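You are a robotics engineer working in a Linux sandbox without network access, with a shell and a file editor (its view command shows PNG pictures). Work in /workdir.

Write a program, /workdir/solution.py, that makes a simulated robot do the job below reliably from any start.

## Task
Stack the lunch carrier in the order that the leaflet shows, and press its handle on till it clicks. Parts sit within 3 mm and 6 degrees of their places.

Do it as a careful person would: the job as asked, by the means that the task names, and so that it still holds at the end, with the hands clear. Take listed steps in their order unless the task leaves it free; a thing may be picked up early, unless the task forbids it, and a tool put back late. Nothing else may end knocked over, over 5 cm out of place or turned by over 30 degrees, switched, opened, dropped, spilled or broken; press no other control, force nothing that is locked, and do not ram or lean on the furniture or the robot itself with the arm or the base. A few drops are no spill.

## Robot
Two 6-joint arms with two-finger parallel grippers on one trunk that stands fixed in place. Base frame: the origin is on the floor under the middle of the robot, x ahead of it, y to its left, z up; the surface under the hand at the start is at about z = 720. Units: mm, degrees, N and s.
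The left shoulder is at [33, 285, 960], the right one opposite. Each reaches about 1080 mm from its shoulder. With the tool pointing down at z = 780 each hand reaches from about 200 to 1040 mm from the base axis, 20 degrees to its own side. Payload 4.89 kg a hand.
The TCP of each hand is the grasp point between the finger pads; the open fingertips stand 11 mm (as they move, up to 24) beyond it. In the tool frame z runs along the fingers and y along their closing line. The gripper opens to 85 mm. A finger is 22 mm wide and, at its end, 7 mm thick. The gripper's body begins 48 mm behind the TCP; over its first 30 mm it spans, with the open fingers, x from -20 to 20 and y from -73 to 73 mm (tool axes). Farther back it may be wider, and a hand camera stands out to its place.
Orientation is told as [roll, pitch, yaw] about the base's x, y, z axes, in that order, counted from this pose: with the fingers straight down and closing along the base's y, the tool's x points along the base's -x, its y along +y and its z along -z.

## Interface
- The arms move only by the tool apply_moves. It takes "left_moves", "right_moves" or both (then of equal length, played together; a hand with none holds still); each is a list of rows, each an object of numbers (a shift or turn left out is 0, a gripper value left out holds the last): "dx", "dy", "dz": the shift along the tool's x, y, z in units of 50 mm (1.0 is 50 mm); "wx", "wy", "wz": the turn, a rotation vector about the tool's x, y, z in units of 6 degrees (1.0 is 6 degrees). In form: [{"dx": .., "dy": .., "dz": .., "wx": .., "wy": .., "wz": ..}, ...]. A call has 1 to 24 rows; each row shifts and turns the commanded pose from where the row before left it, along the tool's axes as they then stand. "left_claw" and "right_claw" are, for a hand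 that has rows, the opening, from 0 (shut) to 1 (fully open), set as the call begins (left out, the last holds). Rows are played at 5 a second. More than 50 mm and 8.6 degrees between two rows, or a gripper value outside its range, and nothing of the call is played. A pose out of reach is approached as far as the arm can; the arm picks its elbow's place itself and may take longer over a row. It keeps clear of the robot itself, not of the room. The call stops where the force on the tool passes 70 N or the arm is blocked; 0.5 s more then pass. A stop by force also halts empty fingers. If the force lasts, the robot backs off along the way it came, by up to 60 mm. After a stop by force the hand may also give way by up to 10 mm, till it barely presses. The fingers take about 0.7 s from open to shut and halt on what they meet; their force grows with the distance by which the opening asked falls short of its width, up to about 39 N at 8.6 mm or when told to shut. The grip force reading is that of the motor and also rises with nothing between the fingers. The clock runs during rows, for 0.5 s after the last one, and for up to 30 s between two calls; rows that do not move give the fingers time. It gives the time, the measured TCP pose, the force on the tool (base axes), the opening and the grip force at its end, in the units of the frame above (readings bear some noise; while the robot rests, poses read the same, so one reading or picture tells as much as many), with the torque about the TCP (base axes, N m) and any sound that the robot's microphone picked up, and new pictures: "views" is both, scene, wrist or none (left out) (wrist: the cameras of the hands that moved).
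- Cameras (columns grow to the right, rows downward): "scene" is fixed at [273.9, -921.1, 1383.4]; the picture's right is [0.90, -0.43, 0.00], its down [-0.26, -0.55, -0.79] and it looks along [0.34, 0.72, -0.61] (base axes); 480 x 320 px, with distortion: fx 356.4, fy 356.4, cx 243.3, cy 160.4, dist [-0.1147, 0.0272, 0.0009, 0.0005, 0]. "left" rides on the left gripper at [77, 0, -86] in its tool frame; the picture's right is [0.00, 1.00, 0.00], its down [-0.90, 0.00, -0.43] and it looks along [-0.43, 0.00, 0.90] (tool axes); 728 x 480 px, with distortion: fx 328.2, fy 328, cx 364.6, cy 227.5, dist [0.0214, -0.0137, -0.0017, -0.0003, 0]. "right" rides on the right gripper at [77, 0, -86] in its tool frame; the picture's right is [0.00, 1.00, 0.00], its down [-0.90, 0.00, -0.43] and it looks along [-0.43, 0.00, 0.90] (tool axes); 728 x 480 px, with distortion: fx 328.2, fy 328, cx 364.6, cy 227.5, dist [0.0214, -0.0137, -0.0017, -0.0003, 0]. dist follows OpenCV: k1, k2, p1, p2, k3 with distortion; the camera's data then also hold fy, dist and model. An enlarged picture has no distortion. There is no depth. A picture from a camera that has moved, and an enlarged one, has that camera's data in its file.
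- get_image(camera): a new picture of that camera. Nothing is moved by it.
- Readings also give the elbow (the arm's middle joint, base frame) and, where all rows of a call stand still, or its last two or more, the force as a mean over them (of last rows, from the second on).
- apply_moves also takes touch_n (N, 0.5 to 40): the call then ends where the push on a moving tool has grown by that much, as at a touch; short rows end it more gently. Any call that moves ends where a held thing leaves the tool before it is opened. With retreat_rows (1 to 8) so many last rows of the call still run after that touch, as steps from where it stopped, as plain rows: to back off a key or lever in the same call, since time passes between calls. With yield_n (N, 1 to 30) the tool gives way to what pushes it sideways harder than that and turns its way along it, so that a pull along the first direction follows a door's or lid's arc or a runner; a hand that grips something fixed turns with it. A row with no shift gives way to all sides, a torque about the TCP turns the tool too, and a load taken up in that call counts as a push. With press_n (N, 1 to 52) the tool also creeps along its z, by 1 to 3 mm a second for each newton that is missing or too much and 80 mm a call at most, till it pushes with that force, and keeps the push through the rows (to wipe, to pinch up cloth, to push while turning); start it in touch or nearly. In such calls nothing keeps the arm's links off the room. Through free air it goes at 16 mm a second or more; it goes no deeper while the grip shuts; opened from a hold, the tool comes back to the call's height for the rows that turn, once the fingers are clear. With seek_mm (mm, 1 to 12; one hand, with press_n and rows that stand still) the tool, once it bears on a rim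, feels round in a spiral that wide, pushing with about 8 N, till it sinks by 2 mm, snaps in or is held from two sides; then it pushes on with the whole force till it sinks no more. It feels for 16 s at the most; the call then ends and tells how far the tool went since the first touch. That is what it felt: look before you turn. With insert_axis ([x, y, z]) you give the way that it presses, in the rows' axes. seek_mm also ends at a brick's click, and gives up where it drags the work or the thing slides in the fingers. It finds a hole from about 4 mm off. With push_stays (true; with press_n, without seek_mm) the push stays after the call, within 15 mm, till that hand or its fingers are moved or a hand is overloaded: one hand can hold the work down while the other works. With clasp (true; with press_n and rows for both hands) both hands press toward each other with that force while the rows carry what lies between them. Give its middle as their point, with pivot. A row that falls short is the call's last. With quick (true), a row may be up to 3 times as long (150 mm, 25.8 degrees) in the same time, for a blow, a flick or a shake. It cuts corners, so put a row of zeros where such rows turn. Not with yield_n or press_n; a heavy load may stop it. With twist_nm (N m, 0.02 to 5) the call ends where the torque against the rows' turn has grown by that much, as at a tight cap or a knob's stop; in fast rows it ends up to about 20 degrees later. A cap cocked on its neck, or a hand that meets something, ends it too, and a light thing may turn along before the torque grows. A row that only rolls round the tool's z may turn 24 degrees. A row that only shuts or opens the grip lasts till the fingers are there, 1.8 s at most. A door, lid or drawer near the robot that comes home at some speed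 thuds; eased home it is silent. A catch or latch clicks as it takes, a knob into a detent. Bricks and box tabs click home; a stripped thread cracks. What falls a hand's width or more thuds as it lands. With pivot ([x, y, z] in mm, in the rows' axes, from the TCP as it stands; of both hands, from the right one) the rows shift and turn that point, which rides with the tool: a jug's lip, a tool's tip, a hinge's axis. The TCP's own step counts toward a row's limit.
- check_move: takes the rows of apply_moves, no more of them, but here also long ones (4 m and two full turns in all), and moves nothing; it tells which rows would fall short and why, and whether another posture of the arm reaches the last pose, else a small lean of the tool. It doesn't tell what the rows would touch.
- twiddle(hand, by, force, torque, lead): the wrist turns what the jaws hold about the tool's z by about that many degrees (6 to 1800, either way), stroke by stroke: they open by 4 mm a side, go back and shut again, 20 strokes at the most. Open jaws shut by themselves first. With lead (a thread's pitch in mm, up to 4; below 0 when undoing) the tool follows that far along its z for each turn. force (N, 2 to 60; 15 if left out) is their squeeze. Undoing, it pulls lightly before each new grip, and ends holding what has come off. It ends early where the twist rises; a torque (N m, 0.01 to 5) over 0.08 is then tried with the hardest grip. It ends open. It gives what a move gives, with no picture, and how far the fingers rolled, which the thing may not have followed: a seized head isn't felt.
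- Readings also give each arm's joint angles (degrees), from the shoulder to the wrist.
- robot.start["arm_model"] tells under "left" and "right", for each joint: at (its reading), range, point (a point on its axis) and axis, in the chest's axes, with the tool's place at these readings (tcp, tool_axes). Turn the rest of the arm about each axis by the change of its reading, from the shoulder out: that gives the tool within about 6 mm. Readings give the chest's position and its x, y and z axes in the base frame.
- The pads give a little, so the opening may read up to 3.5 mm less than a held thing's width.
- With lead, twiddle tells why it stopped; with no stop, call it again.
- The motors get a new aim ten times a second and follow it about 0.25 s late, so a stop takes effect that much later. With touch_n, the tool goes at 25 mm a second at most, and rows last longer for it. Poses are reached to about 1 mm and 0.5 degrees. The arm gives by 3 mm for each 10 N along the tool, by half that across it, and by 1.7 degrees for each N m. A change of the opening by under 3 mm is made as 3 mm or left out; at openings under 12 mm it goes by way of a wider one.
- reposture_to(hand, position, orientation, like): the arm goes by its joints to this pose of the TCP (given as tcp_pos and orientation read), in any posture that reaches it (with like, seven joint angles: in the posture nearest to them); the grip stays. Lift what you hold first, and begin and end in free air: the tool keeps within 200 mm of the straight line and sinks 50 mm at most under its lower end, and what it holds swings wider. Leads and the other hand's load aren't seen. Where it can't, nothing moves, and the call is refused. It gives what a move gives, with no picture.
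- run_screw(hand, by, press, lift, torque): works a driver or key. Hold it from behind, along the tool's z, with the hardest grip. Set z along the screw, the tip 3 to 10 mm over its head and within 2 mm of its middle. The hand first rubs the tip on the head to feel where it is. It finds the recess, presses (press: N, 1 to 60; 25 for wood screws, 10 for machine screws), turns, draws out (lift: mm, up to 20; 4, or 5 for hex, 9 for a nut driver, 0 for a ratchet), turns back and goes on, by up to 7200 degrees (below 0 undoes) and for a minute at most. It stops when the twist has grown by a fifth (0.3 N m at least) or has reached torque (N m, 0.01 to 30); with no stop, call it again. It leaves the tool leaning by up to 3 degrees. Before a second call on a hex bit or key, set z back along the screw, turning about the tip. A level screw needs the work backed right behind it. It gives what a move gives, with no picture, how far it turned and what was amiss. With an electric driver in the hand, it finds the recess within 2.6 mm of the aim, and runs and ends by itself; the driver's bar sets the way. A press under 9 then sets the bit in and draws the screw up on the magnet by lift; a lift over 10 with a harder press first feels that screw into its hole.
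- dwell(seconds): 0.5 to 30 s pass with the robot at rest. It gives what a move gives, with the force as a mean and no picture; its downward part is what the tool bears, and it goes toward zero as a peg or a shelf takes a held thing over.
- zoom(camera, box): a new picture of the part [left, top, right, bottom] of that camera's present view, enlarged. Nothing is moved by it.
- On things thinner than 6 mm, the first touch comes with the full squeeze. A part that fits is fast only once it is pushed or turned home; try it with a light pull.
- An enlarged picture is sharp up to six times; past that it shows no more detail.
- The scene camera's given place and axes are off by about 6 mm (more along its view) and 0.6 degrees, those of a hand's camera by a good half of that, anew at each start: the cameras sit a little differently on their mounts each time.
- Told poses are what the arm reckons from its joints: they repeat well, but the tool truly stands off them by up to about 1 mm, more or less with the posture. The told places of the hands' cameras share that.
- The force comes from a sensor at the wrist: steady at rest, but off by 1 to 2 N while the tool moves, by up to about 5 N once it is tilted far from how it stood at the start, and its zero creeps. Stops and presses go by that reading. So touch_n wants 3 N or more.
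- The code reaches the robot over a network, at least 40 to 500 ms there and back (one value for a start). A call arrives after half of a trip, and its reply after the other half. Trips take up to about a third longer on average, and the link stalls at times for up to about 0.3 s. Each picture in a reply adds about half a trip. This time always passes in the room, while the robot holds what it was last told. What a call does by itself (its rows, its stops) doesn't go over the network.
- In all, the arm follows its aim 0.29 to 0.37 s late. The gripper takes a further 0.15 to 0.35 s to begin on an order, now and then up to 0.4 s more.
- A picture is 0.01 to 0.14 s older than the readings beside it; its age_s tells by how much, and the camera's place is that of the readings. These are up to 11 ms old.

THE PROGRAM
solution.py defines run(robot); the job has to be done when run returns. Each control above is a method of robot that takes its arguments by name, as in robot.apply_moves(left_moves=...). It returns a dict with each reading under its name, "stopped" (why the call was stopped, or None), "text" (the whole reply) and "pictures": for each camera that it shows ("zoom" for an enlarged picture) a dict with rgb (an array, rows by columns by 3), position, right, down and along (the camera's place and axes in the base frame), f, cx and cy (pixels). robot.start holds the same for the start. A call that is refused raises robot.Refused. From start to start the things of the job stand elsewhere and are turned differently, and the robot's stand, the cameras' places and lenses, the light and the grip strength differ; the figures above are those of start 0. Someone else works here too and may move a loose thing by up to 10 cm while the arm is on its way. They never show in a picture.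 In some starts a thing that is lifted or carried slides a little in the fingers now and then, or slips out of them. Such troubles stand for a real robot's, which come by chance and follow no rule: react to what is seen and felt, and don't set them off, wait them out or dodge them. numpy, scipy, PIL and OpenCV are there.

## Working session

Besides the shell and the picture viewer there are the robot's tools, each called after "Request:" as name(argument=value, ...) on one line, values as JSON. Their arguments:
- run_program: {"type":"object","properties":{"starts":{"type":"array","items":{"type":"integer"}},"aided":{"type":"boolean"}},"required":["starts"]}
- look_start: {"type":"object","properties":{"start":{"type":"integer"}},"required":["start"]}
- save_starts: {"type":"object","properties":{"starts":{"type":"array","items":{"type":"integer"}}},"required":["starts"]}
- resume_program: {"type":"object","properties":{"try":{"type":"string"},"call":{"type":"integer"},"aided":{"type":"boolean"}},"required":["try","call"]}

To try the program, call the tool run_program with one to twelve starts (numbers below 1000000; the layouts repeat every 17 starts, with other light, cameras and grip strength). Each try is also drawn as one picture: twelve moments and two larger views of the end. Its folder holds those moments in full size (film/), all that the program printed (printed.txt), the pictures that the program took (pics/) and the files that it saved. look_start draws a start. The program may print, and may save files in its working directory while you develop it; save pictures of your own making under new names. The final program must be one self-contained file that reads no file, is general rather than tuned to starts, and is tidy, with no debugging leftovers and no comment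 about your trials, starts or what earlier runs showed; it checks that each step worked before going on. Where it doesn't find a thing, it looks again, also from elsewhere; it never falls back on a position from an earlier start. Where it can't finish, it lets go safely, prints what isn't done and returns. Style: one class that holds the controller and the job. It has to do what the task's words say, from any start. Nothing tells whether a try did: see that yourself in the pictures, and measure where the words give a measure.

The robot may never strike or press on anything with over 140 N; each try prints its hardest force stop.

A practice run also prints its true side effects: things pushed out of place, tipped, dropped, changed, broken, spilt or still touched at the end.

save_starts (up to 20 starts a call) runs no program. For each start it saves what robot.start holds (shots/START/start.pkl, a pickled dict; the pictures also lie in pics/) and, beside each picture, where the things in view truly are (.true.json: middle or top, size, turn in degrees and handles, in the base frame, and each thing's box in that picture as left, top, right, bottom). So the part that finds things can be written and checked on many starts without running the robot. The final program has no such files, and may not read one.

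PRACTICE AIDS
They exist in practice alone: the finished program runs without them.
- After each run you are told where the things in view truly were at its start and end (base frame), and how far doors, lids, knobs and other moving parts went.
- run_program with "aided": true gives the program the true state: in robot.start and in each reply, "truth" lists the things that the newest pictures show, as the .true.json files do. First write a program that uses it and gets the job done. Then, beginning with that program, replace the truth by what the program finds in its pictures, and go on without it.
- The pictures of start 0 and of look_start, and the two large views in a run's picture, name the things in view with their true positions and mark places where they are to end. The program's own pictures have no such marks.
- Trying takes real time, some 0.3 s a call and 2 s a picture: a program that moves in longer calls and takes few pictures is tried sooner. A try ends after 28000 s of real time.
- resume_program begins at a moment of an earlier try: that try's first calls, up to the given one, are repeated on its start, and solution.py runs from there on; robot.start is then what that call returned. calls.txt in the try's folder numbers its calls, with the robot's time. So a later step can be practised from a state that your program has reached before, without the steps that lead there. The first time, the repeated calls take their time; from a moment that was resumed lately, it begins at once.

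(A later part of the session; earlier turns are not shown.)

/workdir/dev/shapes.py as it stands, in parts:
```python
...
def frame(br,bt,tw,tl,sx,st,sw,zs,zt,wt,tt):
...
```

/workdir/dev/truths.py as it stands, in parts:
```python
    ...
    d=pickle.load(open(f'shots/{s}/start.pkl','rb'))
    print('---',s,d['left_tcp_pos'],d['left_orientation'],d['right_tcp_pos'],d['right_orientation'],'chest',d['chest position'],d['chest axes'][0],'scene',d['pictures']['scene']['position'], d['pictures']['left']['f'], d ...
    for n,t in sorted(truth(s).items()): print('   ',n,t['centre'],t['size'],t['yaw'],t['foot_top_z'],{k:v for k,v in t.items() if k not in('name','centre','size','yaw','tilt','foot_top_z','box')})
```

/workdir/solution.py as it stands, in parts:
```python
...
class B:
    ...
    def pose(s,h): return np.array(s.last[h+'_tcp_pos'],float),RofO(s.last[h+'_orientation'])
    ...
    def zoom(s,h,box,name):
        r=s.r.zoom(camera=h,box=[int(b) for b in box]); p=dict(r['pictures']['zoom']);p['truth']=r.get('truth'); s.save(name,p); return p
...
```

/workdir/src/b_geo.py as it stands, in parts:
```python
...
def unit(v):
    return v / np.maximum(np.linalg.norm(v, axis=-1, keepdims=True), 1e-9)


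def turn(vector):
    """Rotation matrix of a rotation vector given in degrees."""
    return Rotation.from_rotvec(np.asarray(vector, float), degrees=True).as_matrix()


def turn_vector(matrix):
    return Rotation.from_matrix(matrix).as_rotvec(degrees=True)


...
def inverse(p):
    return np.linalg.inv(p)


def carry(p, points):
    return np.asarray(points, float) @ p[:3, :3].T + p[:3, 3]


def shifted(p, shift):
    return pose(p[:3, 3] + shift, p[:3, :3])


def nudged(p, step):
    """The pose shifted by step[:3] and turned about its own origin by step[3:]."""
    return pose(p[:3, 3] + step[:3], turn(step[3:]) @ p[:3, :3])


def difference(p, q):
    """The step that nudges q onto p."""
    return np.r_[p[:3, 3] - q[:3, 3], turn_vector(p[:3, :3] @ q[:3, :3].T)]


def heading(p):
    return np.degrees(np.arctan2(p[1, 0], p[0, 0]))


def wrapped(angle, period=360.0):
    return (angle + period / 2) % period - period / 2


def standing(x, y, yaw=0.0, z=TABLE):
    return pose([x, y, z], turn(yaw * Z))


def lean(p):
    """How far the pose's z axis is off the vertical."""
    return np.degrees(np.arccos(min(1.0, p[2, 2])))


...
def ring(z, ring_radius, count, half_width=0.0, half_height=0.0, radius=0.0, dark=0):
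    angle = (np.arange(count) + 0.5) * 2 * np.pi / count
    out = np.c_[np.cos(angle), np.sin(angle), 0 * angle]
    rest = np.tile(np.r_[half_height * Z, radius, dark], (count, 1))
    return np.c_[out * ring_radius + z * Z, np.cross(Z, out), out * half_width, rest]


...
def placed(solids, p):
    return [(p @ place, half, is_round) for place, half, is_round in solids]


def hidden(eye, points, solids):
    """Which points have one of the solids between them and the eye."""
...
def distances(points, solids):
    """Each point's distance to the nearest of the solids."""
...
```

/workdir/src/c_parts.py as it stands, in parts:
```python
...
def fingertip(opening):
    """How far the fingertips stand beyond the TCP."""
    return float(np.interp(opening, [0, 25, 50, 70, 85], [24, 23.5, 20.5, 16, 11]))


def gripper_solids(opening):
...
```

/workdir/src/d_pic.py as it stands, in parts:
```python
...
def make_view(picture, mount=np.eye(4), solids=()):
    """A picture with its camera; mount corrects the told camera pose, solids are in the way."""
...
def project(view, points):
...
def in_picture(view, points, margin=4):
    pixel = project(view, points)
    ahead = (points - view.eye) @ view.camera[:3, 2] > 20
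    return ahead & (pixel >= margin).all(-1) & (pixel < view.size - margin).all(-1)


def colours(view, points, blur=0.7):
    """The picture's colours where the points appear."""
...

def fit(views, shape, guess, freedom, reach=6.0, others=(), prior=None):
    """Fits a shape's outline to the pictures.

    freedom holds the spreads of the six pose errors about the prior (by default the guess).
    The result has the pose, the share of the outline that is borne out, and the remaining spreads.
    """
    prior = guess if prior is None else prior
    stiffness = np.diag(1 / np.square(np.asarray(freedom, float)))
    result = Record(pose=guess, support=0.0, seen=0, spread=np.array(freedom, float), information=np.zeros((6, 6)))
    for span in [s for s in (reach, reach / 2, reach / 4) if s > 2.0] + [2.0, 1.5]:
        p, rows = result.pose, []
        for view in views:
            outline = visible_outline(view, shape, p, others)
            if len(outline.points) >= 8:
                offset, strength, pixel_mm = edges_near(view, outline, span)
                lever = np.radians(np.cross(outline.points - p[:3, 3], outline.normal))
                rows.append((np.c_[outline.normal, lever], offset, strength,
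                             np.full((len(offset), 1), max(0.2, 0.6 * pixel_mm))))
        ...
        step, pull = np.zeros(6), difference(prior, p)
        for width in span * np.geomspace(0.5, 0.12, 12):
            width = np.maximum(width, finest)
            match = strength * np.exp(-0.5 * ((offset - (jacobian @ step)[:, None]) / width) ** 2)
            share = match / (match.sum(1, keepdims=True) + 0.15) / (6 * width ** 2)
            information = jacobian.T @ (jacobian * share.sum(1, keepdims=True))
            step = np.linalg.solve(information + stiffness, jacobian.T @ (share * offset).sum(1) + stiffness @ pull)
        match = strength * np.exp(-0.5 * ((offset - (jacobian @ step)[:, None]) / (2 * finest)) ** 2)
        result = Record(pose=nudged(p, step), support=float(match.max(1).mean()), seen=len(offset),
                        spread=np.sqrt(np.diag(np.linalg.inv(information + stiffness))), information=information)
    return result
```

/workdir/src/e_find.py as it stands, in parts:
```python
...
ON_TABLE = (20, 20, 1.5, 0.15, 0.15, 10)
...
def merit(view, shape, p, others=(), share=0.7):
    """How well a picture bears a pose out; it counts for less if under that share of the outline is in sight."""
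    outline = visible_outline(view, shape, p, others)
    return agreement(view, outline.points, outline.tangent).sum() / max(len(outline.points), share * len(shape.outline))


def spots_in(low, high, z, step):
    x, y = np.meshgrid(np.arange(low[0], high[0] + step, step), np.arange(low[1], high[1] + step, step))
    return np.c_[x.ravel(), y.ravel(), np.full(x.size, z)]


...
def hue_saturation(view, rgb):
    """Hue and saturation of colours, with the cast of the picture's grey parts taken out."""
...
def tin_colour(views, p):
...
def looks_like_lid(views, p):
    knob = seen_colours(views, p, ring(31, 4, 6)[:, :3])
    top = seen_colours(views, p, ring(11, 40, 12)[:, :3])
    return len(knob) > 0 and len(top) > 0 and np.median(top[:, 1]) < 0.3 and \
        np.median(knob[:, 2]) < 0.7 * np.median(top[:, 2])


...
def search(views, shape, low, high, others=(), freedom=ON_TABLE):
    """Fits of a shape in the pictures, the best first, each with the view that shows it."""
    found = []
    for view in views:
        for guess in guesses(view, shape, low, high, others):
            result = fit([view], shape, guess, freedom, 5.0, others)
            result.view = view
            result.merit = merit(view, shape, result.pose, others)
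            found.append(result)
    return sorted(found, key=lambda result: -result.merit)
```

View /workdir/dev/m.png

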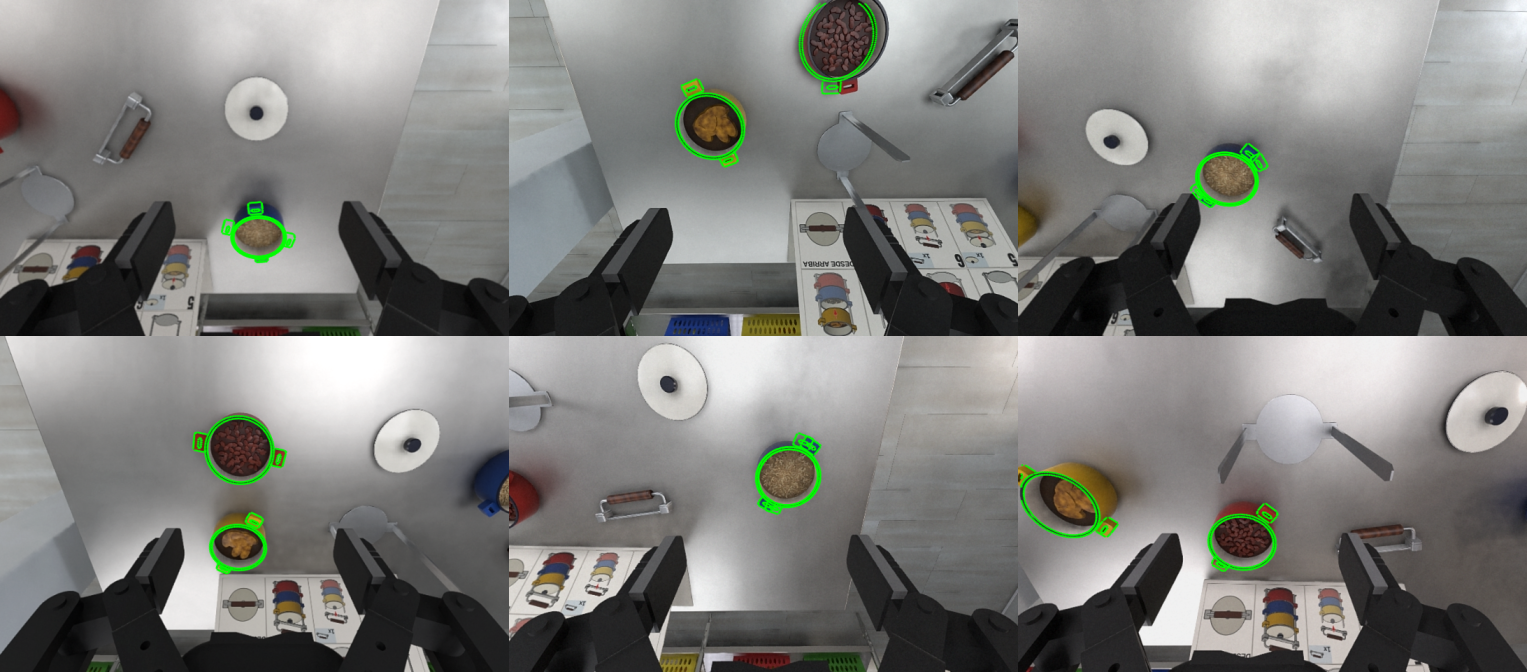

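```bash
cd /workdir/src; python3 - <<'E'
s=open('d_pic.py').read()
s=s.replace("def fit(views, shape, guess, freedom, reach=6.0, others=(), prior=None):","def fit(views, shape, guess, freedom, reach=6.0, others=(), prior=None, axes=np.eye(3)):")
s=s.replace("""    freedom holds the spreads of the six pose errors about the prior (by default the guess).
    The result has the pose, the share of the outline that is borne out, and the remaining spreads.
""","""    freedom holds the spreads of the six pose errors, in the given axes, about the prior (else the guess).
    The result has the pose, the share of the outline that lies on edges, and the information gained.
""")
s=s.replace("""    stiffness = np.diag(1 / np.square(np.asarray(freedom, float)))
    result = Record(pose=guess, support=0.0, seen=0, spread=np.array(freedom, float), information=np.zeros((6, 6)))
""","""    basis = np.kron(np.eye(2), axes)
    stiffness = basis @ np.diag(1 / np.square(np.asarray(freedom, float))) @ basis.T
    result = Record(pose=guess, support=0.0, seen=0, information=np.zeros((6, 6)))
""")
s=s.replace("""seen=len(offset),
                        spread=np.sqrt(np.diag(np.linalg.inv(information + stiffness))), information=information)""","""seen=len(offset),
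                        information=information)""")
open('d_pic.py','w').write(s)
E
cat >> e_find.py <<'E'
def shape_of(name):
    return {"frame": FRAME, "lid": LID, "handle": HANDLE, "leaflet": LEAFLET}.get(name, TIN)


def is_thing(name, result):
    """Whether a fit shows the thing of that name."""
    if name in HUES:
        return result.merit > 0.6 and tin_colour([result.view], result.pose) == name
    if name == "lid":
        return result.merit > 0.7 and looks_like_lid([result.view], result.pose)
    return result.merit > 0.48


def leaflet_order(view, leaflet):
    """The tins' colours from the bottom up in the leaflet's drawing of the finished carrier, or None."""
    grid = spots_in([28, 14], [76, 100], 0, 1.0)
    points = carry(leaflet @ LEAFLET_FACE, grid)
    hue, saturation = hue_saturation(view, colours(view, points))
    heights = {}
    for name, wanted in HUES.items():
        band = (np.abs(wrapped(hue - wanted)) < 18) & (saturation > 0.45) & in_picture(view, points)
        if band.sum() < 300 or np.std(grid[band, 1]) > 14:
            return None
        heights[name] = np.median(grid[band, 1])
    order = sorted(heights, key=heights.get)
    return order if min(np.diff([heights[name] for name in order])) > 14 else None


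def solve_mount(sightings):
    """The camera mount that makes the sightings of one standing tin agree, and their worst disagreement."""
    first = sightings[0].pose
    weights = [np.linalg.inv(np.linalg.cholesky(
        np.linalg.inv(s.information + 1e-3 * np.eye(6)) + np.diag([0.25] * 3 + [0.05] * 3) ** 2)) for s in sightings]

    def errors(x):
        mount, tin = nudged(np.eye(4), x[:6]), standing(x[6], x[7], x[8], TABLE + x[9])
        return [difference(s.view.told @ mount @ inverse(s.view.camera) @ s.pose, tin) for s in sightings]

    def residuals(x):
        return np.r_[np.concatenate([w @ e for w, e in zip(weights, errors(x))]),
                     x[:6] / [3, 3, 8, 0.5, 0.5, 0.5], x[9] / 0.7]

    x = least_squares(residuals, np.r_[np.zeros(6), first[:2, 3], heading(first), 0], loss="soft_l1", f_scale=2).x
    return nudged(np.eye(4), x[:6]), max(np.linalg.norm(e[:3]) for e in errors(x))


E
cat > f_arm.py <<'E'
# ---------------------------------------------------------------- arms and grips

JOINTS = [0, 1, 3, 4, 5, 6]
JOINT_MARGIN = np.array([5, 5, 14, 5, 5, 7])


def arm_links(model, angles):
    """The tool's pose and the joints' points and axes, in the base frame."""
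    chain, points, axes = model.chest, [], []
    for point, axis, change in zip(model.points, model.axes, angles - model.at):
        points.append(carry(chain, point))
        axes.append(chain[:3, :3] @ axis)
        rotation = cv2.Rodrigues(axis * np.radians(change))[0]
        chain = chain @ pose(point - rotation @ point, rotation)
    return chain @ model.tool, np.array(points), np.array(axes)


def arm_angles(model, goal, angles, unwind=False):
    """Joint angles for a tool pose, followed from the given ones; None if it is out of reach."""
    angles = np.array(angles, float)
    for _ in range(30):
        tool, points, axes = arm_links(model, angles)
        error = difference(goal, tool) * [1, 1, 1, 4, 4, 4]
        if np.linalg.norm(error) < 0.5:
            if unwind:
                angles[5] = wrapped(angles[5])
            inside = (angles > model.low + JOINT_MARGIN).all() and (angles < model.high - JOINT_MARGIN).all()
            return angles if inside and 22 < angles[4] < 158 else None
        jacobian = np.c_[np.radians(np.cross(axes, tool[:3, 3] - points)), 4 * axes].T
        step = np.linalg.solve(jacobian.T @ jacobian + 0.01 * np.eye(6), jacobian.T @ error)
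        angles += step * min(1, 25 / np.abs(step).max())
        angles[2] = max(angles[2], 6)
    return None


def hand_spheres(opening):
    """Rows of centre and radius that cover the hand, its camera and the wrist, in the tool frame."""
    tip, half = fingertip(opening), opening / 2
    rows = [[0, 0, -85, 38], [0, 0, -125, 42], [0, 0, -180, 48], [0, 0, -240, 55],
            [80, 0, -98, 30], [50, 0, -120, 25]]
    for side in (1, -1):
        rows += [[6, side * (half + 4), tip - 5, 5], [-6, side * (half + 4), tip - 5, 5],
                 [0, side * (half + 6), tip - 22, 11], [0, side * (half + 10), tip - 45, 16],
                 [0, side * (38 + half / 3), -58, 23], [0, side * 35, -85, 25]]
    return np.array(rows, float)


def body_points(name):
    points = shape_of(name).outline[::6, :3]
    return np.vstack([points, ring(0, 53, 16)[:, :3]]) if name != "handle" else points


def path_between(start, goal, step, turn_step=7.0, long_way=False):
    """Poses along a straight line, with the turn about the vertical taken the short or the long way."""
    change = Rotation.from_matrix(goal[:3, :3] @ start[:3, :3].T).as_quat()
    yaw = wrapped(np.degrees(2 * np.arctan2(change[2], change[3])))
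    tilt = turn_vector(turn(-yaw * Z) @ goal[:3, :3] @ start[:3, :3].T)
    if long_way:
        yaw -= np.copysign(360, yaw)
    shift = goal[:3, 3] - start[:3, 3]
    count = int(np.ceil(max(np.linalg.norm(shift) / step, np.hypot(yaw, np.linalg.norm(tilt)) / turn_step, 1)))
    return [pose(start[:3, 3] + t * shift, turn(t * yaw * Z) @ turn(t * tilt) @ start[:3, :3])
            for t in np.arange(1, count + 1) / count]


def grips_for(name, lying=False, anywhere=False):
    """Ways to hold a part: the tool's pose in the part's frame, the opening before and the width held."""
    if name in HUES:
        angles = [90, 65, 115, 38, 142] if anywhere else [90]
        return [Record(tool=standing(0, 0, angle + end, 0) @ pose([TIN_WALL, 0, TIN_HEIGHT + 6.5],
                                                                  turn(flip * Z) @ FINGERS_DOWN),
                       opening=22, width=(2.0, 8.5), cost=abs(angle - 90))
                for angle, end, flip in product(angles, (0, 180), (90, -90))]
    if name == "lid":
        return [Record(tool=pose(41 * Z, turn(yaw * Z) @ FINGERS_DOWN), opening=46, width=(20, 27), cost=0)
                for yaw in range(0, 360, 30)]
    if lying:
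        return [Record(tool=pose([36 * end, 15, CROSSBAR_HEIGHT], np.c_[end * X, end * Z, -Y]),
                       opening=14, width=(0.8, 6.5), cost=0) for end in (1, -1)]
    return [Record(tool=pose((GRIP_HEIGHT + 11) * Z, turn(yaw * Z) @ FINGERS_DOWN), opening=40, width=(15, 22), cost=0)
            for yaw in (0, 180)]


E
cat > g_job.py <<'E'
# ---------------------------------------------------------------- the job

HANDS = ("left", "right")
SIDE = {"left": 1, "right": -1}
THINGS = ("red", "yellow", "blue", "lid", "leaflet", "frame", "handle")
WORK_AREA = (np.array([300.0, -820.0]), np.array([1200.0, 480.0]))
SAFE_HEIGHT = 1030.0
APPROACH = 70.0


class LunchCarrierJob:
    """Finds the parts, reads the leaflet, stacks the carrier and presses its handle on."""

    def __init__(self, robot):
        self.robot = robot
        self.now = robot.start
        self.arms = {hand: self.arm_model(hand) for hand in HANDS}
        self.mount = {hand: np.eye(4) for hand in HANDS}
        self.load = {hand: None for hand in HANDS}
        self.things = {}
        self.stacked = {}
        self.fitter, self.helper = "right", "left"
        self.table_area = None
        self.heard = ""

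    def arm_model(self, hand):
        model = self.now["arm_model"][hand]
        at, limits, points, axes = (np.array(model[key], float)[JOINTS] for key in ("at", "range", "point", "axis"))
        chest = pose(self.now["chest position"], np.array(self.now["chest axes"]).T)
        tool = pose(model["tcp"], Rotation.from_matrix(np.array(model["tool_axes"]).T).as_matrix())
        return Record(at=at, low=limits[:, 0], high=limits[:, 1], points=points, axes=unit(axes), chest=chest,
                      tool=tool, shoulder=carry(chest, points[0]))

    # ------------------------------------------------------------ readings and plain moves

    def tool(self, hand):
        rotation = Rotation.from_euler("xyz", self.now[f"{hand}_orientation"], degrees=True).as_matrix()
        return pose(self.now[f"{hand}_tcp_pos"], rotation @ FINGERS_DOWN)

    def opening(self, hand):
        return self.now[f"{hand}_gripper_width"]

    def angles(self, hand):
        return np.array(self.now[f"{hand}_joint angles"], float)[JOINTS]

    def play(self, hand, path, **options):
        """Moves the tool through the poses; returns why it stopped short, or None."""
        rows, previous = [], self.tool(hand)
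        for p in path:
            step = inverse(previous) @ p
            values = np.r_[step[:3, 3] / 50, turn_vector(step[:3, :3]) / 6]
            rows.append(dict(zip(("dx", "dy", "dz", "wx", "wy", "wz"), values.tolist())))
            previous = p
        for first in range(0, len(rows), 24):
            self.now = self.robot.apply_moves(**{f"{hand}_moves": rows[first:first + 24]}, **options)
            self.heard += f" {self.now.get('heard') or ''}"
            self.check_hold(hand)
            if self.now["stopped"]:
                return self.now["stopped"]
        return None

    def check_hold(self, hand):
        load = self.load[hand]
        if load and ("left the tool" in (self.now["stopped"] or "") or self.opening(hand) < load.grip.width[0]):
            self.load[hand] = None
            self.things[load.name] = standing(*(self.tool(hand) @ load.offset)[:2, 3])
            raise RuntimeError(f"the {load.name} slipped out of the {hand} hand")

    def line(self, hand, goal, step=25.0, **options):
        return self.play(hand, path_between(self.tool(hand), goal, step), **options)

    def settle(self, hand, goal):
        """Brings the measured pose onto the goal as closely as the arm allows."""
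        for _ in range(4):
            error = difference(goal, self.tool(hand))
            if np.linalg.norm(error[:3]) < 0.3 and np.linalg.norm(error[3:]) < 0.17:
                return
            if self.play(hand, path_between(self.tool(hand), goal, 15, 4) + [goal]):
                raise RuntimeError(f"the {hand} hand met something while lining up")

    def set_fingers(self, hand, opening):
        self.play(hand, [self.tool(hand)] * 3, **{f"{hand}_claw": min(1.0, opening / 85)})

    def rise(self, hand, distance):
        """Goes straight up by the distance, or as far as the arm reaches."""
        while distance > 10 and self.reach(hand, shifted(self.tool(hand), distance * Z)) is None:
            distance -= 10
        self.line(hand, shifted(self.tool(hand), distance * Z), 15)

    # ------------------------------------------------------------ planning

    def reach(self, hand, goal):
        return arm_angles(self.arms[hand], goal, self.arms[hand].at, unwind=True)

    def solids(self, but=()):
        """The solids of all known things that are not in a hand."""
        but = set(but) | {load.name for load in self.load.values() if load}
        return [solid for name, p in self.things.items() if name not in but
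                for solid in placed(shape_of(name).solids, p)]

    def clearance(self, hand, tool, angles, solids, opening=None, load=None):
        """The least distance from the solids to the hand, its arm and its load."""
        spheres = hand_spheres(self.opening(hand) if opening is None else opening)
        joints = arm_links(self.arms[hand], angles)[1]
        arm = np.vstack([np.linspace(joints[2], joints[3], 5), joints[4]])
        points, radii = np.vstack([carry(tool, spheres[:, :3]), arm]), np.r_[spheres[:, 3], [62] * len(arm)]
        if load:
            body = carry(tool @ load.offset, body_points(load.name))
            points, radii = np.vstack([points, body]), np.r_[radii, [3] * len(body)]
        return (distances(points, solids) - radii).min()

    def pose_cost(self, hand, tool, but=(), opening=None, load=None, least=4.0):
        """How awkward a tool pose is; infinite if it is out of reach or too near to something."""
        angles = self.reach(hand, tool)
        if angles is None:
            return np.inf
        clearance = self.clearance(hand, tool, angles, self.solids(but), opening, load)
        if clearance < least:
            return np.inf
        return 3 * max(0, 30 - clearance) + 1.5 * max(0, 55 - angles[2]) + 0.15 * abs(angles[5]) \
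            + max(0, abs(angles[5]) - 140) + 0.3 * abs(angles[4] - 90)

    def raised(self, hand, tool, height):
        """The pose above a tool pose at that height, drawn in towards the shoulder if the reach needs it."""
        above = shifted(tool, max(0, height - tool[2, 3]) * Z)
        inward = unit((self.arms[hand].shoulder - tool[:3, 3]) * [1, 1, 0])
        for distance in range(0, 200, 20):
            if self.reach(hand, shifted(above, distance * inward)) is not None:
                return shifted(above, distance * inward)
        return above

    def path_cost(self, hand, path, solids):
        angles, cost = self.angles(hand), len(path)
        for tool in path:
            angles = arm_angles(self.arms[hand], tool, angles)
            if angles is None:
                return np.inf
            clearance = self.clearance(hand, tool, angles, solids, load=self.load[hand])
            if clearance < 2:
                return np.inf
            cost += (max(0, 55 - clearance) / 22) ** 2
        return cost

    def travel(self, hand, goal, opening=None):
        """Takes the hand to a pose in free air by the safest of several routes."""
        start, solids = self.tool(hand), self.solids() + [box([750, -150, TABLE], [900, 900, 35])]
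        if "frame" not in self.things or "leaflet" not in self.things:
            solids.append(box([750, -150, TABLE], [900, 900, min(265, start[2, 3] - TABLE - 30)]))
        best, least = None, np.inf
        for height, long_way in product((0, 880, 950, 1030, 1090), (False, True)):
            if (height and height <= min(start[2, 3], goal[2, 3])) or (long_way and best):
                continue
            corners = [start, self.raised(hand, start, height), self.raised(hand, goal, height), goal]
            legs = [(a, b, long_way and i == 1) for i, (a, b) in enumerate(zip(corners, corners[1:]))
                    if i == 1 or not np.allclose(a, b)]
            cost = self.path_cost(hand, [p for a, b, way in legs for p in path_between(a, b, 20, 7, way)], solids)
            if cost < least:
                best, least = legs, cost
        if best is None:
            raise RuntimeError(f"the {hand} hand has no free way to {np.round(goal[:3, 3])}")
        step = 22 if self.load[hand] else 40
        path = [p for a, b, way in best for p in path_between(a, b, step, step / 5, way) + [b]]
        claw = {} if opening is None else {f"{hand}_claw": min(1.0, opening / 85)}
        stopped = self.play(hand, path, **claw)
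        if stopped or np.linalg.norm(difference(goal, self.tool(hand))[:3]) > 25:
            raise RuntimeError(f"the {hand} hand did not get through: {stopped or 'it fell short'}")

    def park(self, hand):
        goal = pose([430, 520 * SIDE[hand], 1060], FINGERS_DOWN)
        if np.linalg.norm(difference(goal, self.tool(hand))) > 20:
            self.travel(hand, goal)

    def make_way(self, hand):
        """Parks the other hand so that this one is free to work."""
        self.park(HANDS[1 - HANDS.index(hand)])

    # ------------------------------------------------------------ looking

    def view(self, hand, picture):
        tool, load = self.tool(hand), self.load[hand]
        view = make_view(picture, self.mount[hand], placed(gripper_solids(self.opening(hand)), tool))
        view.hand, view.tool = hand, tool
        view.load_solids = placed(shape_of(load.name).solids, tool @ load.offset) if load else []
        return view

    def look(self, hand, points=None):
        """A picture from a hand's camera, enlarged about the points if any are given."""
        if points is not None:
            tool = self.tool(hand)
            lens = self.robot.start["pictures"][hand]
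            whole = make_view(lens)
            whole.camera = tool @ CAMERA @ self.mount[hand]
            whole.eye = whole.camera[:3, 3]
            pixels = project(whole, points)
            low, high = np.maximum(pixels.min(0) - 18, 0), np.minimum(pixels.max(0) + 18, whole.size)
            if (high - low > 40).all() and (high - low < 0.85 * whole.size).all():
                self.now = self.robot.zoom(camera=hand, box=[int(v) for v in np.r_[low, high]])
                return self.view(hand, self.now["pictures"]["zoom"])
        self.now = self.robot.get_image(camera=hand)
        return self.view(hand, self.now["pictures"][hand])

    def look_at(self, hand, name):
        return self.look(hand, carry(self.things[name], shape_of(name).outline[:, :3]))

    def aimed(self, hand, target, distance, yaw=0.0, pitch=0.0, off_axis=(0, 0)):
        """The tool pose from which the camera sees the target; the yaw counts from the arm's own direction."""
        toward = np.asarray(target) - self.arms[hand].shoulder
        rotation = turn((np.degrees(np.arctan2(toward[1], toward[0])) + yaw) * Z) @ turn(pitch * Y) @ FINGERS_DOWN
        in_tool = carry(CAMERA, distance * unit(np.array([*off_axis, 1.0])))
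        return pose(target - rotation @ in_tool, rotation)

    def go_to_see(self, hand, target, distance, skip=0):
        """Moves to the handiest place that looks down on the target, or to one of the next best."""
        options = []
        for yaw, pitch, extra in product((0, 45, -45, 90, -90), (8, -5, -20), (0, 60)):
            tool = self.aimed(hand, target, distance + extra, yaw, pitch, (0, -0.12))
            eye = carry(tool, CAMERA[:3, 3])
            blocked = hidden(eye, target + ring(25, 40, 24)[:, :3], self.solids(["lid", "handle", *HUES])).mean()
            cost = self.pose_cost(hand, tool, least=30) + 0.3 * extra + 0.5 * abs(pitch - 8) + 60 * blocked
            options.append((cost, yaw, tool))
        options = sorted((o for o in options if np.isfinite(o[0])), key=lambda o: o[0])
        if not options:
            raise RuntimeError(f"the {hand} hand cannot get a view of {np.round(target)}")
        yaws = list(dict.fromkeys(yaw for _, yaw, _ in options))
        self.travel(hand, next(tool for _, yaw, tool in options if yaw == yaws[skip % len(yaws)]))

    def survey(self, stations):
        """Pictures of the table from high above, at (x, sideways, yaw) for each hand."""
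        views = []
        for hand in HANDS:
            self.make_way(hand)
            for x, y, yaw in stations:
                goal = pose([x, -170 + y * SIDE[hand], 1095], turn(yaw * Z) @ turn(8 * Y) @ FINGERS_DOWN)
                if self.reach(hand, goal) is not None:
                    self.travel(hand, goal, opening=0)
                    views.append(self.look(hand))
        return views

    def identify(self, names, views, area=WORK_AREA, freedom=ON_TABLE):
        """Searches the pictures for the named things and notes where they are; returns those found."""
        found, fits = [], {}
        for name in names:
            shape = shape_of(name)
            if id(shape) not in fits:
                unsure = [other for other in names if other not in found]
                fits[id(shape)] = search(views, shape, *area, self.solids(unsure), freedom)
            result = next((r for r in fits[id(shape)] if is_thing(name, r)), None)
            if result:
                self.things[name] = result.pose
                found.append(name)
        return found

    def calibrate(self, hand, name):
        """Finds how the camera really sits on the hand by looking at one tin from several sides."""
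        self.make_way(hand)
        sightings, target = [], carry(self.things[name], TIN_HEIGHT * Z)
        for yaw, pitch, off_axis, extra in ((0, 0, (0, -0.1), 0), (75, 5, (-0.4, -0.2), 0), (20, -22, (0, -0.1), 90),
                                            (-25, 14, (0.4, -0.15), 60), (-90, -5, (0, -0.25), 0)):
            tools = (self.aimed(hand, target, d + extra, yaw, pitch, off_axis) for d in range(250, 520, 10))
            lowest = SAFE_HEIGHT if "frame" not in self.things or "leaflet" not in self.things else 0
            tool = next((t for t in tools if t[2, 3] > lowest and np.isfinite(self.pose_cost(hand, t, least=60))), None)
            if tool is None:
                continue
            self.travel(hand, tool, opening=85)
            view, guess = self.look_at(hand, name), self.things[name]
            fits = [fit([view], TIN, shifted(guess, depth * view.camera[:3, 2]), (15, 15, 15, 3, 3, 5), 9.0,
                        self.solids([name])) for depth in (0, -10, 10)]
            result = max(fits, key=lambda r: r.support)
            if result.support > 0.6:
                result.view = view
                sightings.append(result)
        if len(sightings) < 3:
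            return False
        mount, disagreement = solve_mount(sightings)
        if disagreement > 2.5:
            return False
        self.mount[hand] = mount
        return True

    def get_bearings(self):
        """Calibrates both cameras and finds all the things."""
        rounds = ([(500, 240, 0), (720, 240, 0)], [(600, 420, 0), (640, 100, 50), (760, 330, -50)],
                  [(450, 330, 90), (700, 150, -90), (560, 60, 0)])
        views, uncalibrated = [], list(HANDS)
        for stations in rounds:
            views += self.survey(stations)
            if uncalibrated:
                self.identify(list(HUES), views, freedom=(20, 20, 8, 0.5, 0.5, 10))
            for hand in uncalibrated[::-1]:
                tins = sorted((name for name in HUES if name in self.things), key=lambda name: abs(
                    np.linalg.norm(self.things[name][:2, 3] - self.arms[hand].shoulder[:2]) - 620))
                if any(self.calibrate(hand, name) for name in tins[:2]):
                    uncalibrated.remove(hand)
            for view in views:
                view.camera = view.told @ self.mount[view.hand]
                view.eye = view.camera[:3, 3]
            if not uncalibrated and len(self.identify(THINGS, views)) == len(THINGS):
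                break
        else:
            missing = [name for name in THINGS if name not in self.things]
            raise RuntimeError(f"not found: {', '.join(missing)}" if missing else "the cameras are not calibrated")
        places = np.array([p[:2, 3] for name, p in self.things.items() if name != "leaflet"])
        self.table_area = places.min(0), places.max(0)
        self.fitter, self.helper = sorted(HANDS, key=lambda hand: np.linalg.norm(
            self.things["frame"][:2, 3] - self.arms[hand].shoulder[:2]))

    def read_leaflet(self):
        hand = self.fitter
        self.make_way(hand)
        for yaw, distance in ((0, 430), (25, 430), (-25, 430), (0, 520), (45, 480), (-45, 480)):
            target = carry(self.things["leaflet"] @ LEAFLET_FACE, [20, 110, 0])
            tool = self.aimed(hand, target, distance, yaw, -20, (0, -0.2))
            if not np.isfinite(self.pose_cost(hand, tool, least=40)):
                continue
            self.travel(hand, tool, opening=0)
            view, place = self.look(hand), self.things["leaflet"][:2, 3]
            if self.identify(["leaflet"], [view], (place - 130, place + 130)):
                order = leaflet_order(view, self.things["leaflet"])
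                if order:
                    return order
        raise RuntimeError("the leaflet could not be read")

E
cat > h_tmp.py <<'E'
    def run(self):
        self.get_bearings()
        print(self.read_leaflet())


def run(robot):
    LunchCarrierJob(robot).run()
E
cat > ../dev/dbg.py <<'E'


import pickle, time, traceback
np.set_printoptions(precision=2, suppress=True, linewidth=170)
_J = LunchCarrierJob
_view, _play, _fit, _solve, _ident = _J.view, _J.play, fit, solve_mount, _J.identify
_log = open('log.txt', 'w'); _n = [0]; _truth = {}
def L(*a): print(*a, file=_log, flush=True)
def _name(t):
    return t['name'].split()[0] if 'tin' in t['name'] else t['name'].split()[-1]
def _tr(r):
    for t in r.get('truth') or []: _truth[_name(t)] = t
def view(self, hand, picture):
    v = _view(self, hand, picture); _n[0] += 1; v.n = _n[0]; _tr(self.now)
    if SAVE:
        pickle.dump(dict(pic={k: x for k, x in picture.items() if k != 'rgb'}, png=cv2.imencode('.jpg', picture['rgb'], [1, 98])[1], mount=self.mount[hand], solids=v.solids, hand=hand, tool=v.tool, things=dict(self.things), stacked=dict(self.stacked),
                     load={h: (l.name, l.offset) if l else None for h, l in self.load.items()}, truth=self.now.get('truth')), open(f'v{v.n:03d}.pkl', 'wb'))
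    L(f'VIEW {v.n} {hand} t={self.now["clock"]} by', traceback.extract_stack()[-3].name, traceback.extract_stack()[-4].name)
    return v
def play(self, hand, path, **o):
    st = [f.name for f in traceback.extract_stack()[-4:-1]]
    try: return _play(self, hand, path, **o)
    finally:
        r = self.now; e = difference(self.tool(hand), path[-1])
        L(f'  t={r["clock"]} {hand[0]} {"/".join(st)} n={len(path)}', r[hand + '_tcp_pos'], r[hand + '_orientation'], 'err %.1f %.2f' % (np.linalg.norm(e[:3]), np.linalg.norm(e[3:])), 'F', r[hand + '_wrist_force'], 'w', r[hand + '_gripper_width'], {k: x for k, x in o.items()} or '', (r['stopped'] or '')[:70], r.get('heard') or '')
def P6(p): return np.r_[p[:3, 3], heading(p), lean(p)]
def fit(views, shape, guess, *a, **k):
    r = _fit(views, shape, guess, *a, **k); who = traceback.extract_stack()[-2].name
    if who != 'search':
        L('    fit', who, [n for n in ('red', 'lid', 'handle', 'frame', 'leaflet') if shape_of(n) is shape], 'sup %.2f n %d' % (r.support, r.seen), 'd', difference(r.pose, guess), 'at', P6(r.pose))
    return r
def solve_mount(s):
    m, d = _solve(s); L('MOUNT', difference(m, np.eye(4)), 'dis %.2f' % d, len(s)); return m, d
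def identify(self, names, views, *a, **k):
    t = time.time(); f = _ident(self, names, views, *a, **k)
    for n in names:
        T = _truth.get(n); L('  IDENT', n, P6(self.things[n]) if n in f else 'MISSING', max(round(float(merit(v, shape_of(n), self.things[n], self.solids([n]))), 2) for v in views) if n in f else '', (T['centre'], T['yaw'], T['tilt']) if T else '')
    L('  cpu %.1f' % (time.time() - t)); return f
_J.view, _J.play, _J.identify = view, play, identify
_run = run
def run(robot):
    _tr(robot.start); _run(robot)
E
cat > ../dev/build.sh <<'E'
#!/bin/bash
cd /workdir; cat src/[a-z]_*.py > solution.py
if [ "$1" != final ]; then echo "SAVE=${1:-1}" >> solution.py; cat dev/dbg.py >> solution.py; [ -n "$2" ] && cat "$2" >> solution.py; fi
python3 -m py_compile solution.py && wc -l solution.py
E
chmod +x ../dev/build.sh; ../dev/build.sh 1
```

```text
1040 solution.py
```

Request:
run_program(starts=[1,10], aided=true)

```text
start 1: the program crashed; ended at 5 s after 3 calls; force stops 0; side effects: none; picture: runs/005_start1/film.png
truly, at the start (base frame, mm): lunch carrier frame middle [756.0, -235.0, 819.0], turned 163.0 degrees; red lunch tin middle [636.0, -453.0, 747.0], turned -159.0 degrees; blue lunch tin middle [557.0, 64.0, 747.0], turned 125.0 degrees; yellow lunch tin middle [909.0, -499.0, 747.0], turned -86.0 degrees; lunch carrier lid middle [764.0, -15.0, 736.0], turned 48.0 degrees; lunch carrier handle middle [604.0, -242.0, 732.0], turned -88.0 degrees
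truly, at the end (base frame, mm): lunch carrier frame middle [756.0, -235.0, 819.0], turned 163.0 degrees; red lunch tin middle [636.0, -453.0, 747.0], turned -159.0 degrees; blue lunch tin middle [557.0, 64.0, 747.0], turned 125.0 degrees; yellow lunch tin middle [909.0, -499.0, 747.0], turned -86.0 degrees; lunch carrier lid middle [764.0, -15.0, 736.0], turned 48.0 degrees; lunch carrier handle middle [604.0, -242.0, 732.0], turned -88.0 degrees
Traceback (most recent call last):
  File "solution.py", line 1040, in run
    _tr(robot.start); _run(robot)
                      ~~~~^^^^^^^
  File "solution.py", line 997, in run
    LunchCarrierJob(robot).run()
    ~~~~~~~~~~~~~~~~~~~~~~~~~~^^
  File "solution.py", line 992, in run
    self.get_bearings()
    ~~~~~~~~~~~~~~~~~^^
  File "solution.py", line 954, in get_bearings
    views += self.survey(stations)
             ~~~~~~~~~~~^^^^^^^^^^
  File "solution.py", line 904, in survey
    views.append(self.look(hand))
                 ~~~~~~~~~^^^^^^
  File "solution.py", line 868, in look
    return self.view(hand, self.now["pictures"][hand])
           ~~~~~~~~~^^^^^^^^^^^^^^^^^^^^^^^^^^^^^^^^^^
  File "solution.py", line 1012, in view
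    v = _view(self, hand, picture); _n[0] += 1; v.n = _n[0]; _tr(self.now)
  File "solution.py", line 848, in view
    tool, load = self.tool(hand), self.load[hand]
                 ~~~~~~~~~^^^^^^
  File "solution.py", line 705, in tool
    rotation = Rotation.from_euler("xyz", self.now[f"{hand}_orientation"], degrees=True).as_matrix()
                                          ~~~~~~~~^^^^^^^^^^^^^^^^^^^^^^^
KeyError: 'left_orientation'

start 10: the program crashed; ended at 5 s after 3 calls; force stops 0; side effects: none; picture: runs/005_start10/film.png
truly, at the start (base frame, mm): lunch carrier frame middle [777.0, -134.0, 819.0], turned -89.0 degrees; red lunch tin middle [600.0, -389.0, 747.0], turned -102.0 degrees; blue lunch tin middle [661.0, 113.0, 747.0], turned -41.0 degrees; yellow lunch tin middle [794.0, -398.0, 747.0], turned 151.0 degrees; lunch carrier lid middle [596.0, -95.0, 736.0], turned 144.0 degrees; lunch carrier handle middle [856.0, 249.0, 732.0], turned 41.0 degrees
truly, at the end (base frame, mm): lunch carrier frame middle [777.0, -134.0, 819.0], turned -89.0 degrees; red lunch tin middle [600.0, -389.0, 747.0], turned -102.0 degrees; blue lunch tin middle [661.0, 113.0, 747.0], turned -41.0 degrees; yellow lunch tin middle [794.0, -398.0, 747.0], turned 151.0 degrees; lunch carrier lid middle [596.0, -95.0, 736.0], turned 144.0 degrees; lunch carrier handle middle [856.0, 249.0, 732.0], turned 41.0 degrees
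Traceback (most recent call last):
  File "solution.py", line 1040, in run
    _tr(robot.start); _run(robot)
                      ~~~~^^^^^^^
  File "solution.py", line 997, in run
    LunchCarrierJob(robot).run()
    ~~~~~~~~~~~~~~~~~~~~~~~~~~^^
  File "solution.py", line 992, in run
    self.get_bearings()
    ~~~~~~~~~~~~~~~~~^^
  File "solution.py", line 954, in get_bearings
    views += self.survey(stations)
             ~~~~~~~~~~~^^^^^^^^^^
  File "solution.py", line 904, in survey
    views.append(self.look(hand))
                 ~~~~~~~~~^^^^^^
  File "solution.py", line 868, in look
    return self.view(hand, self.now["pictures"][hand])
           ~~~~~~~~~^^^^^^^^^^^^^^^^^^^^^^^^^^^^^^^^^^
  File "solution.py", line 1012, in view
    v = _view(self, hand, picture); _n[0] += 1; v.n = _n[0]; _tr(self.now)
  File "solution.py", line 848, in view
    tool, load = self.tool(hand), self.load[hand]
                 ~~~~~~~~~^^^^^^
  File "solution.py", line 705, in tool
    rotation = Rotation.from_euler("xyz", self.now[f"{hand}_orientation"], degrees=True).as_matrix()
                                          ~~~~~~~~^^^^^^^^^^^^^^^^^^^^^^^
KeyError: 'left_orientation'
```

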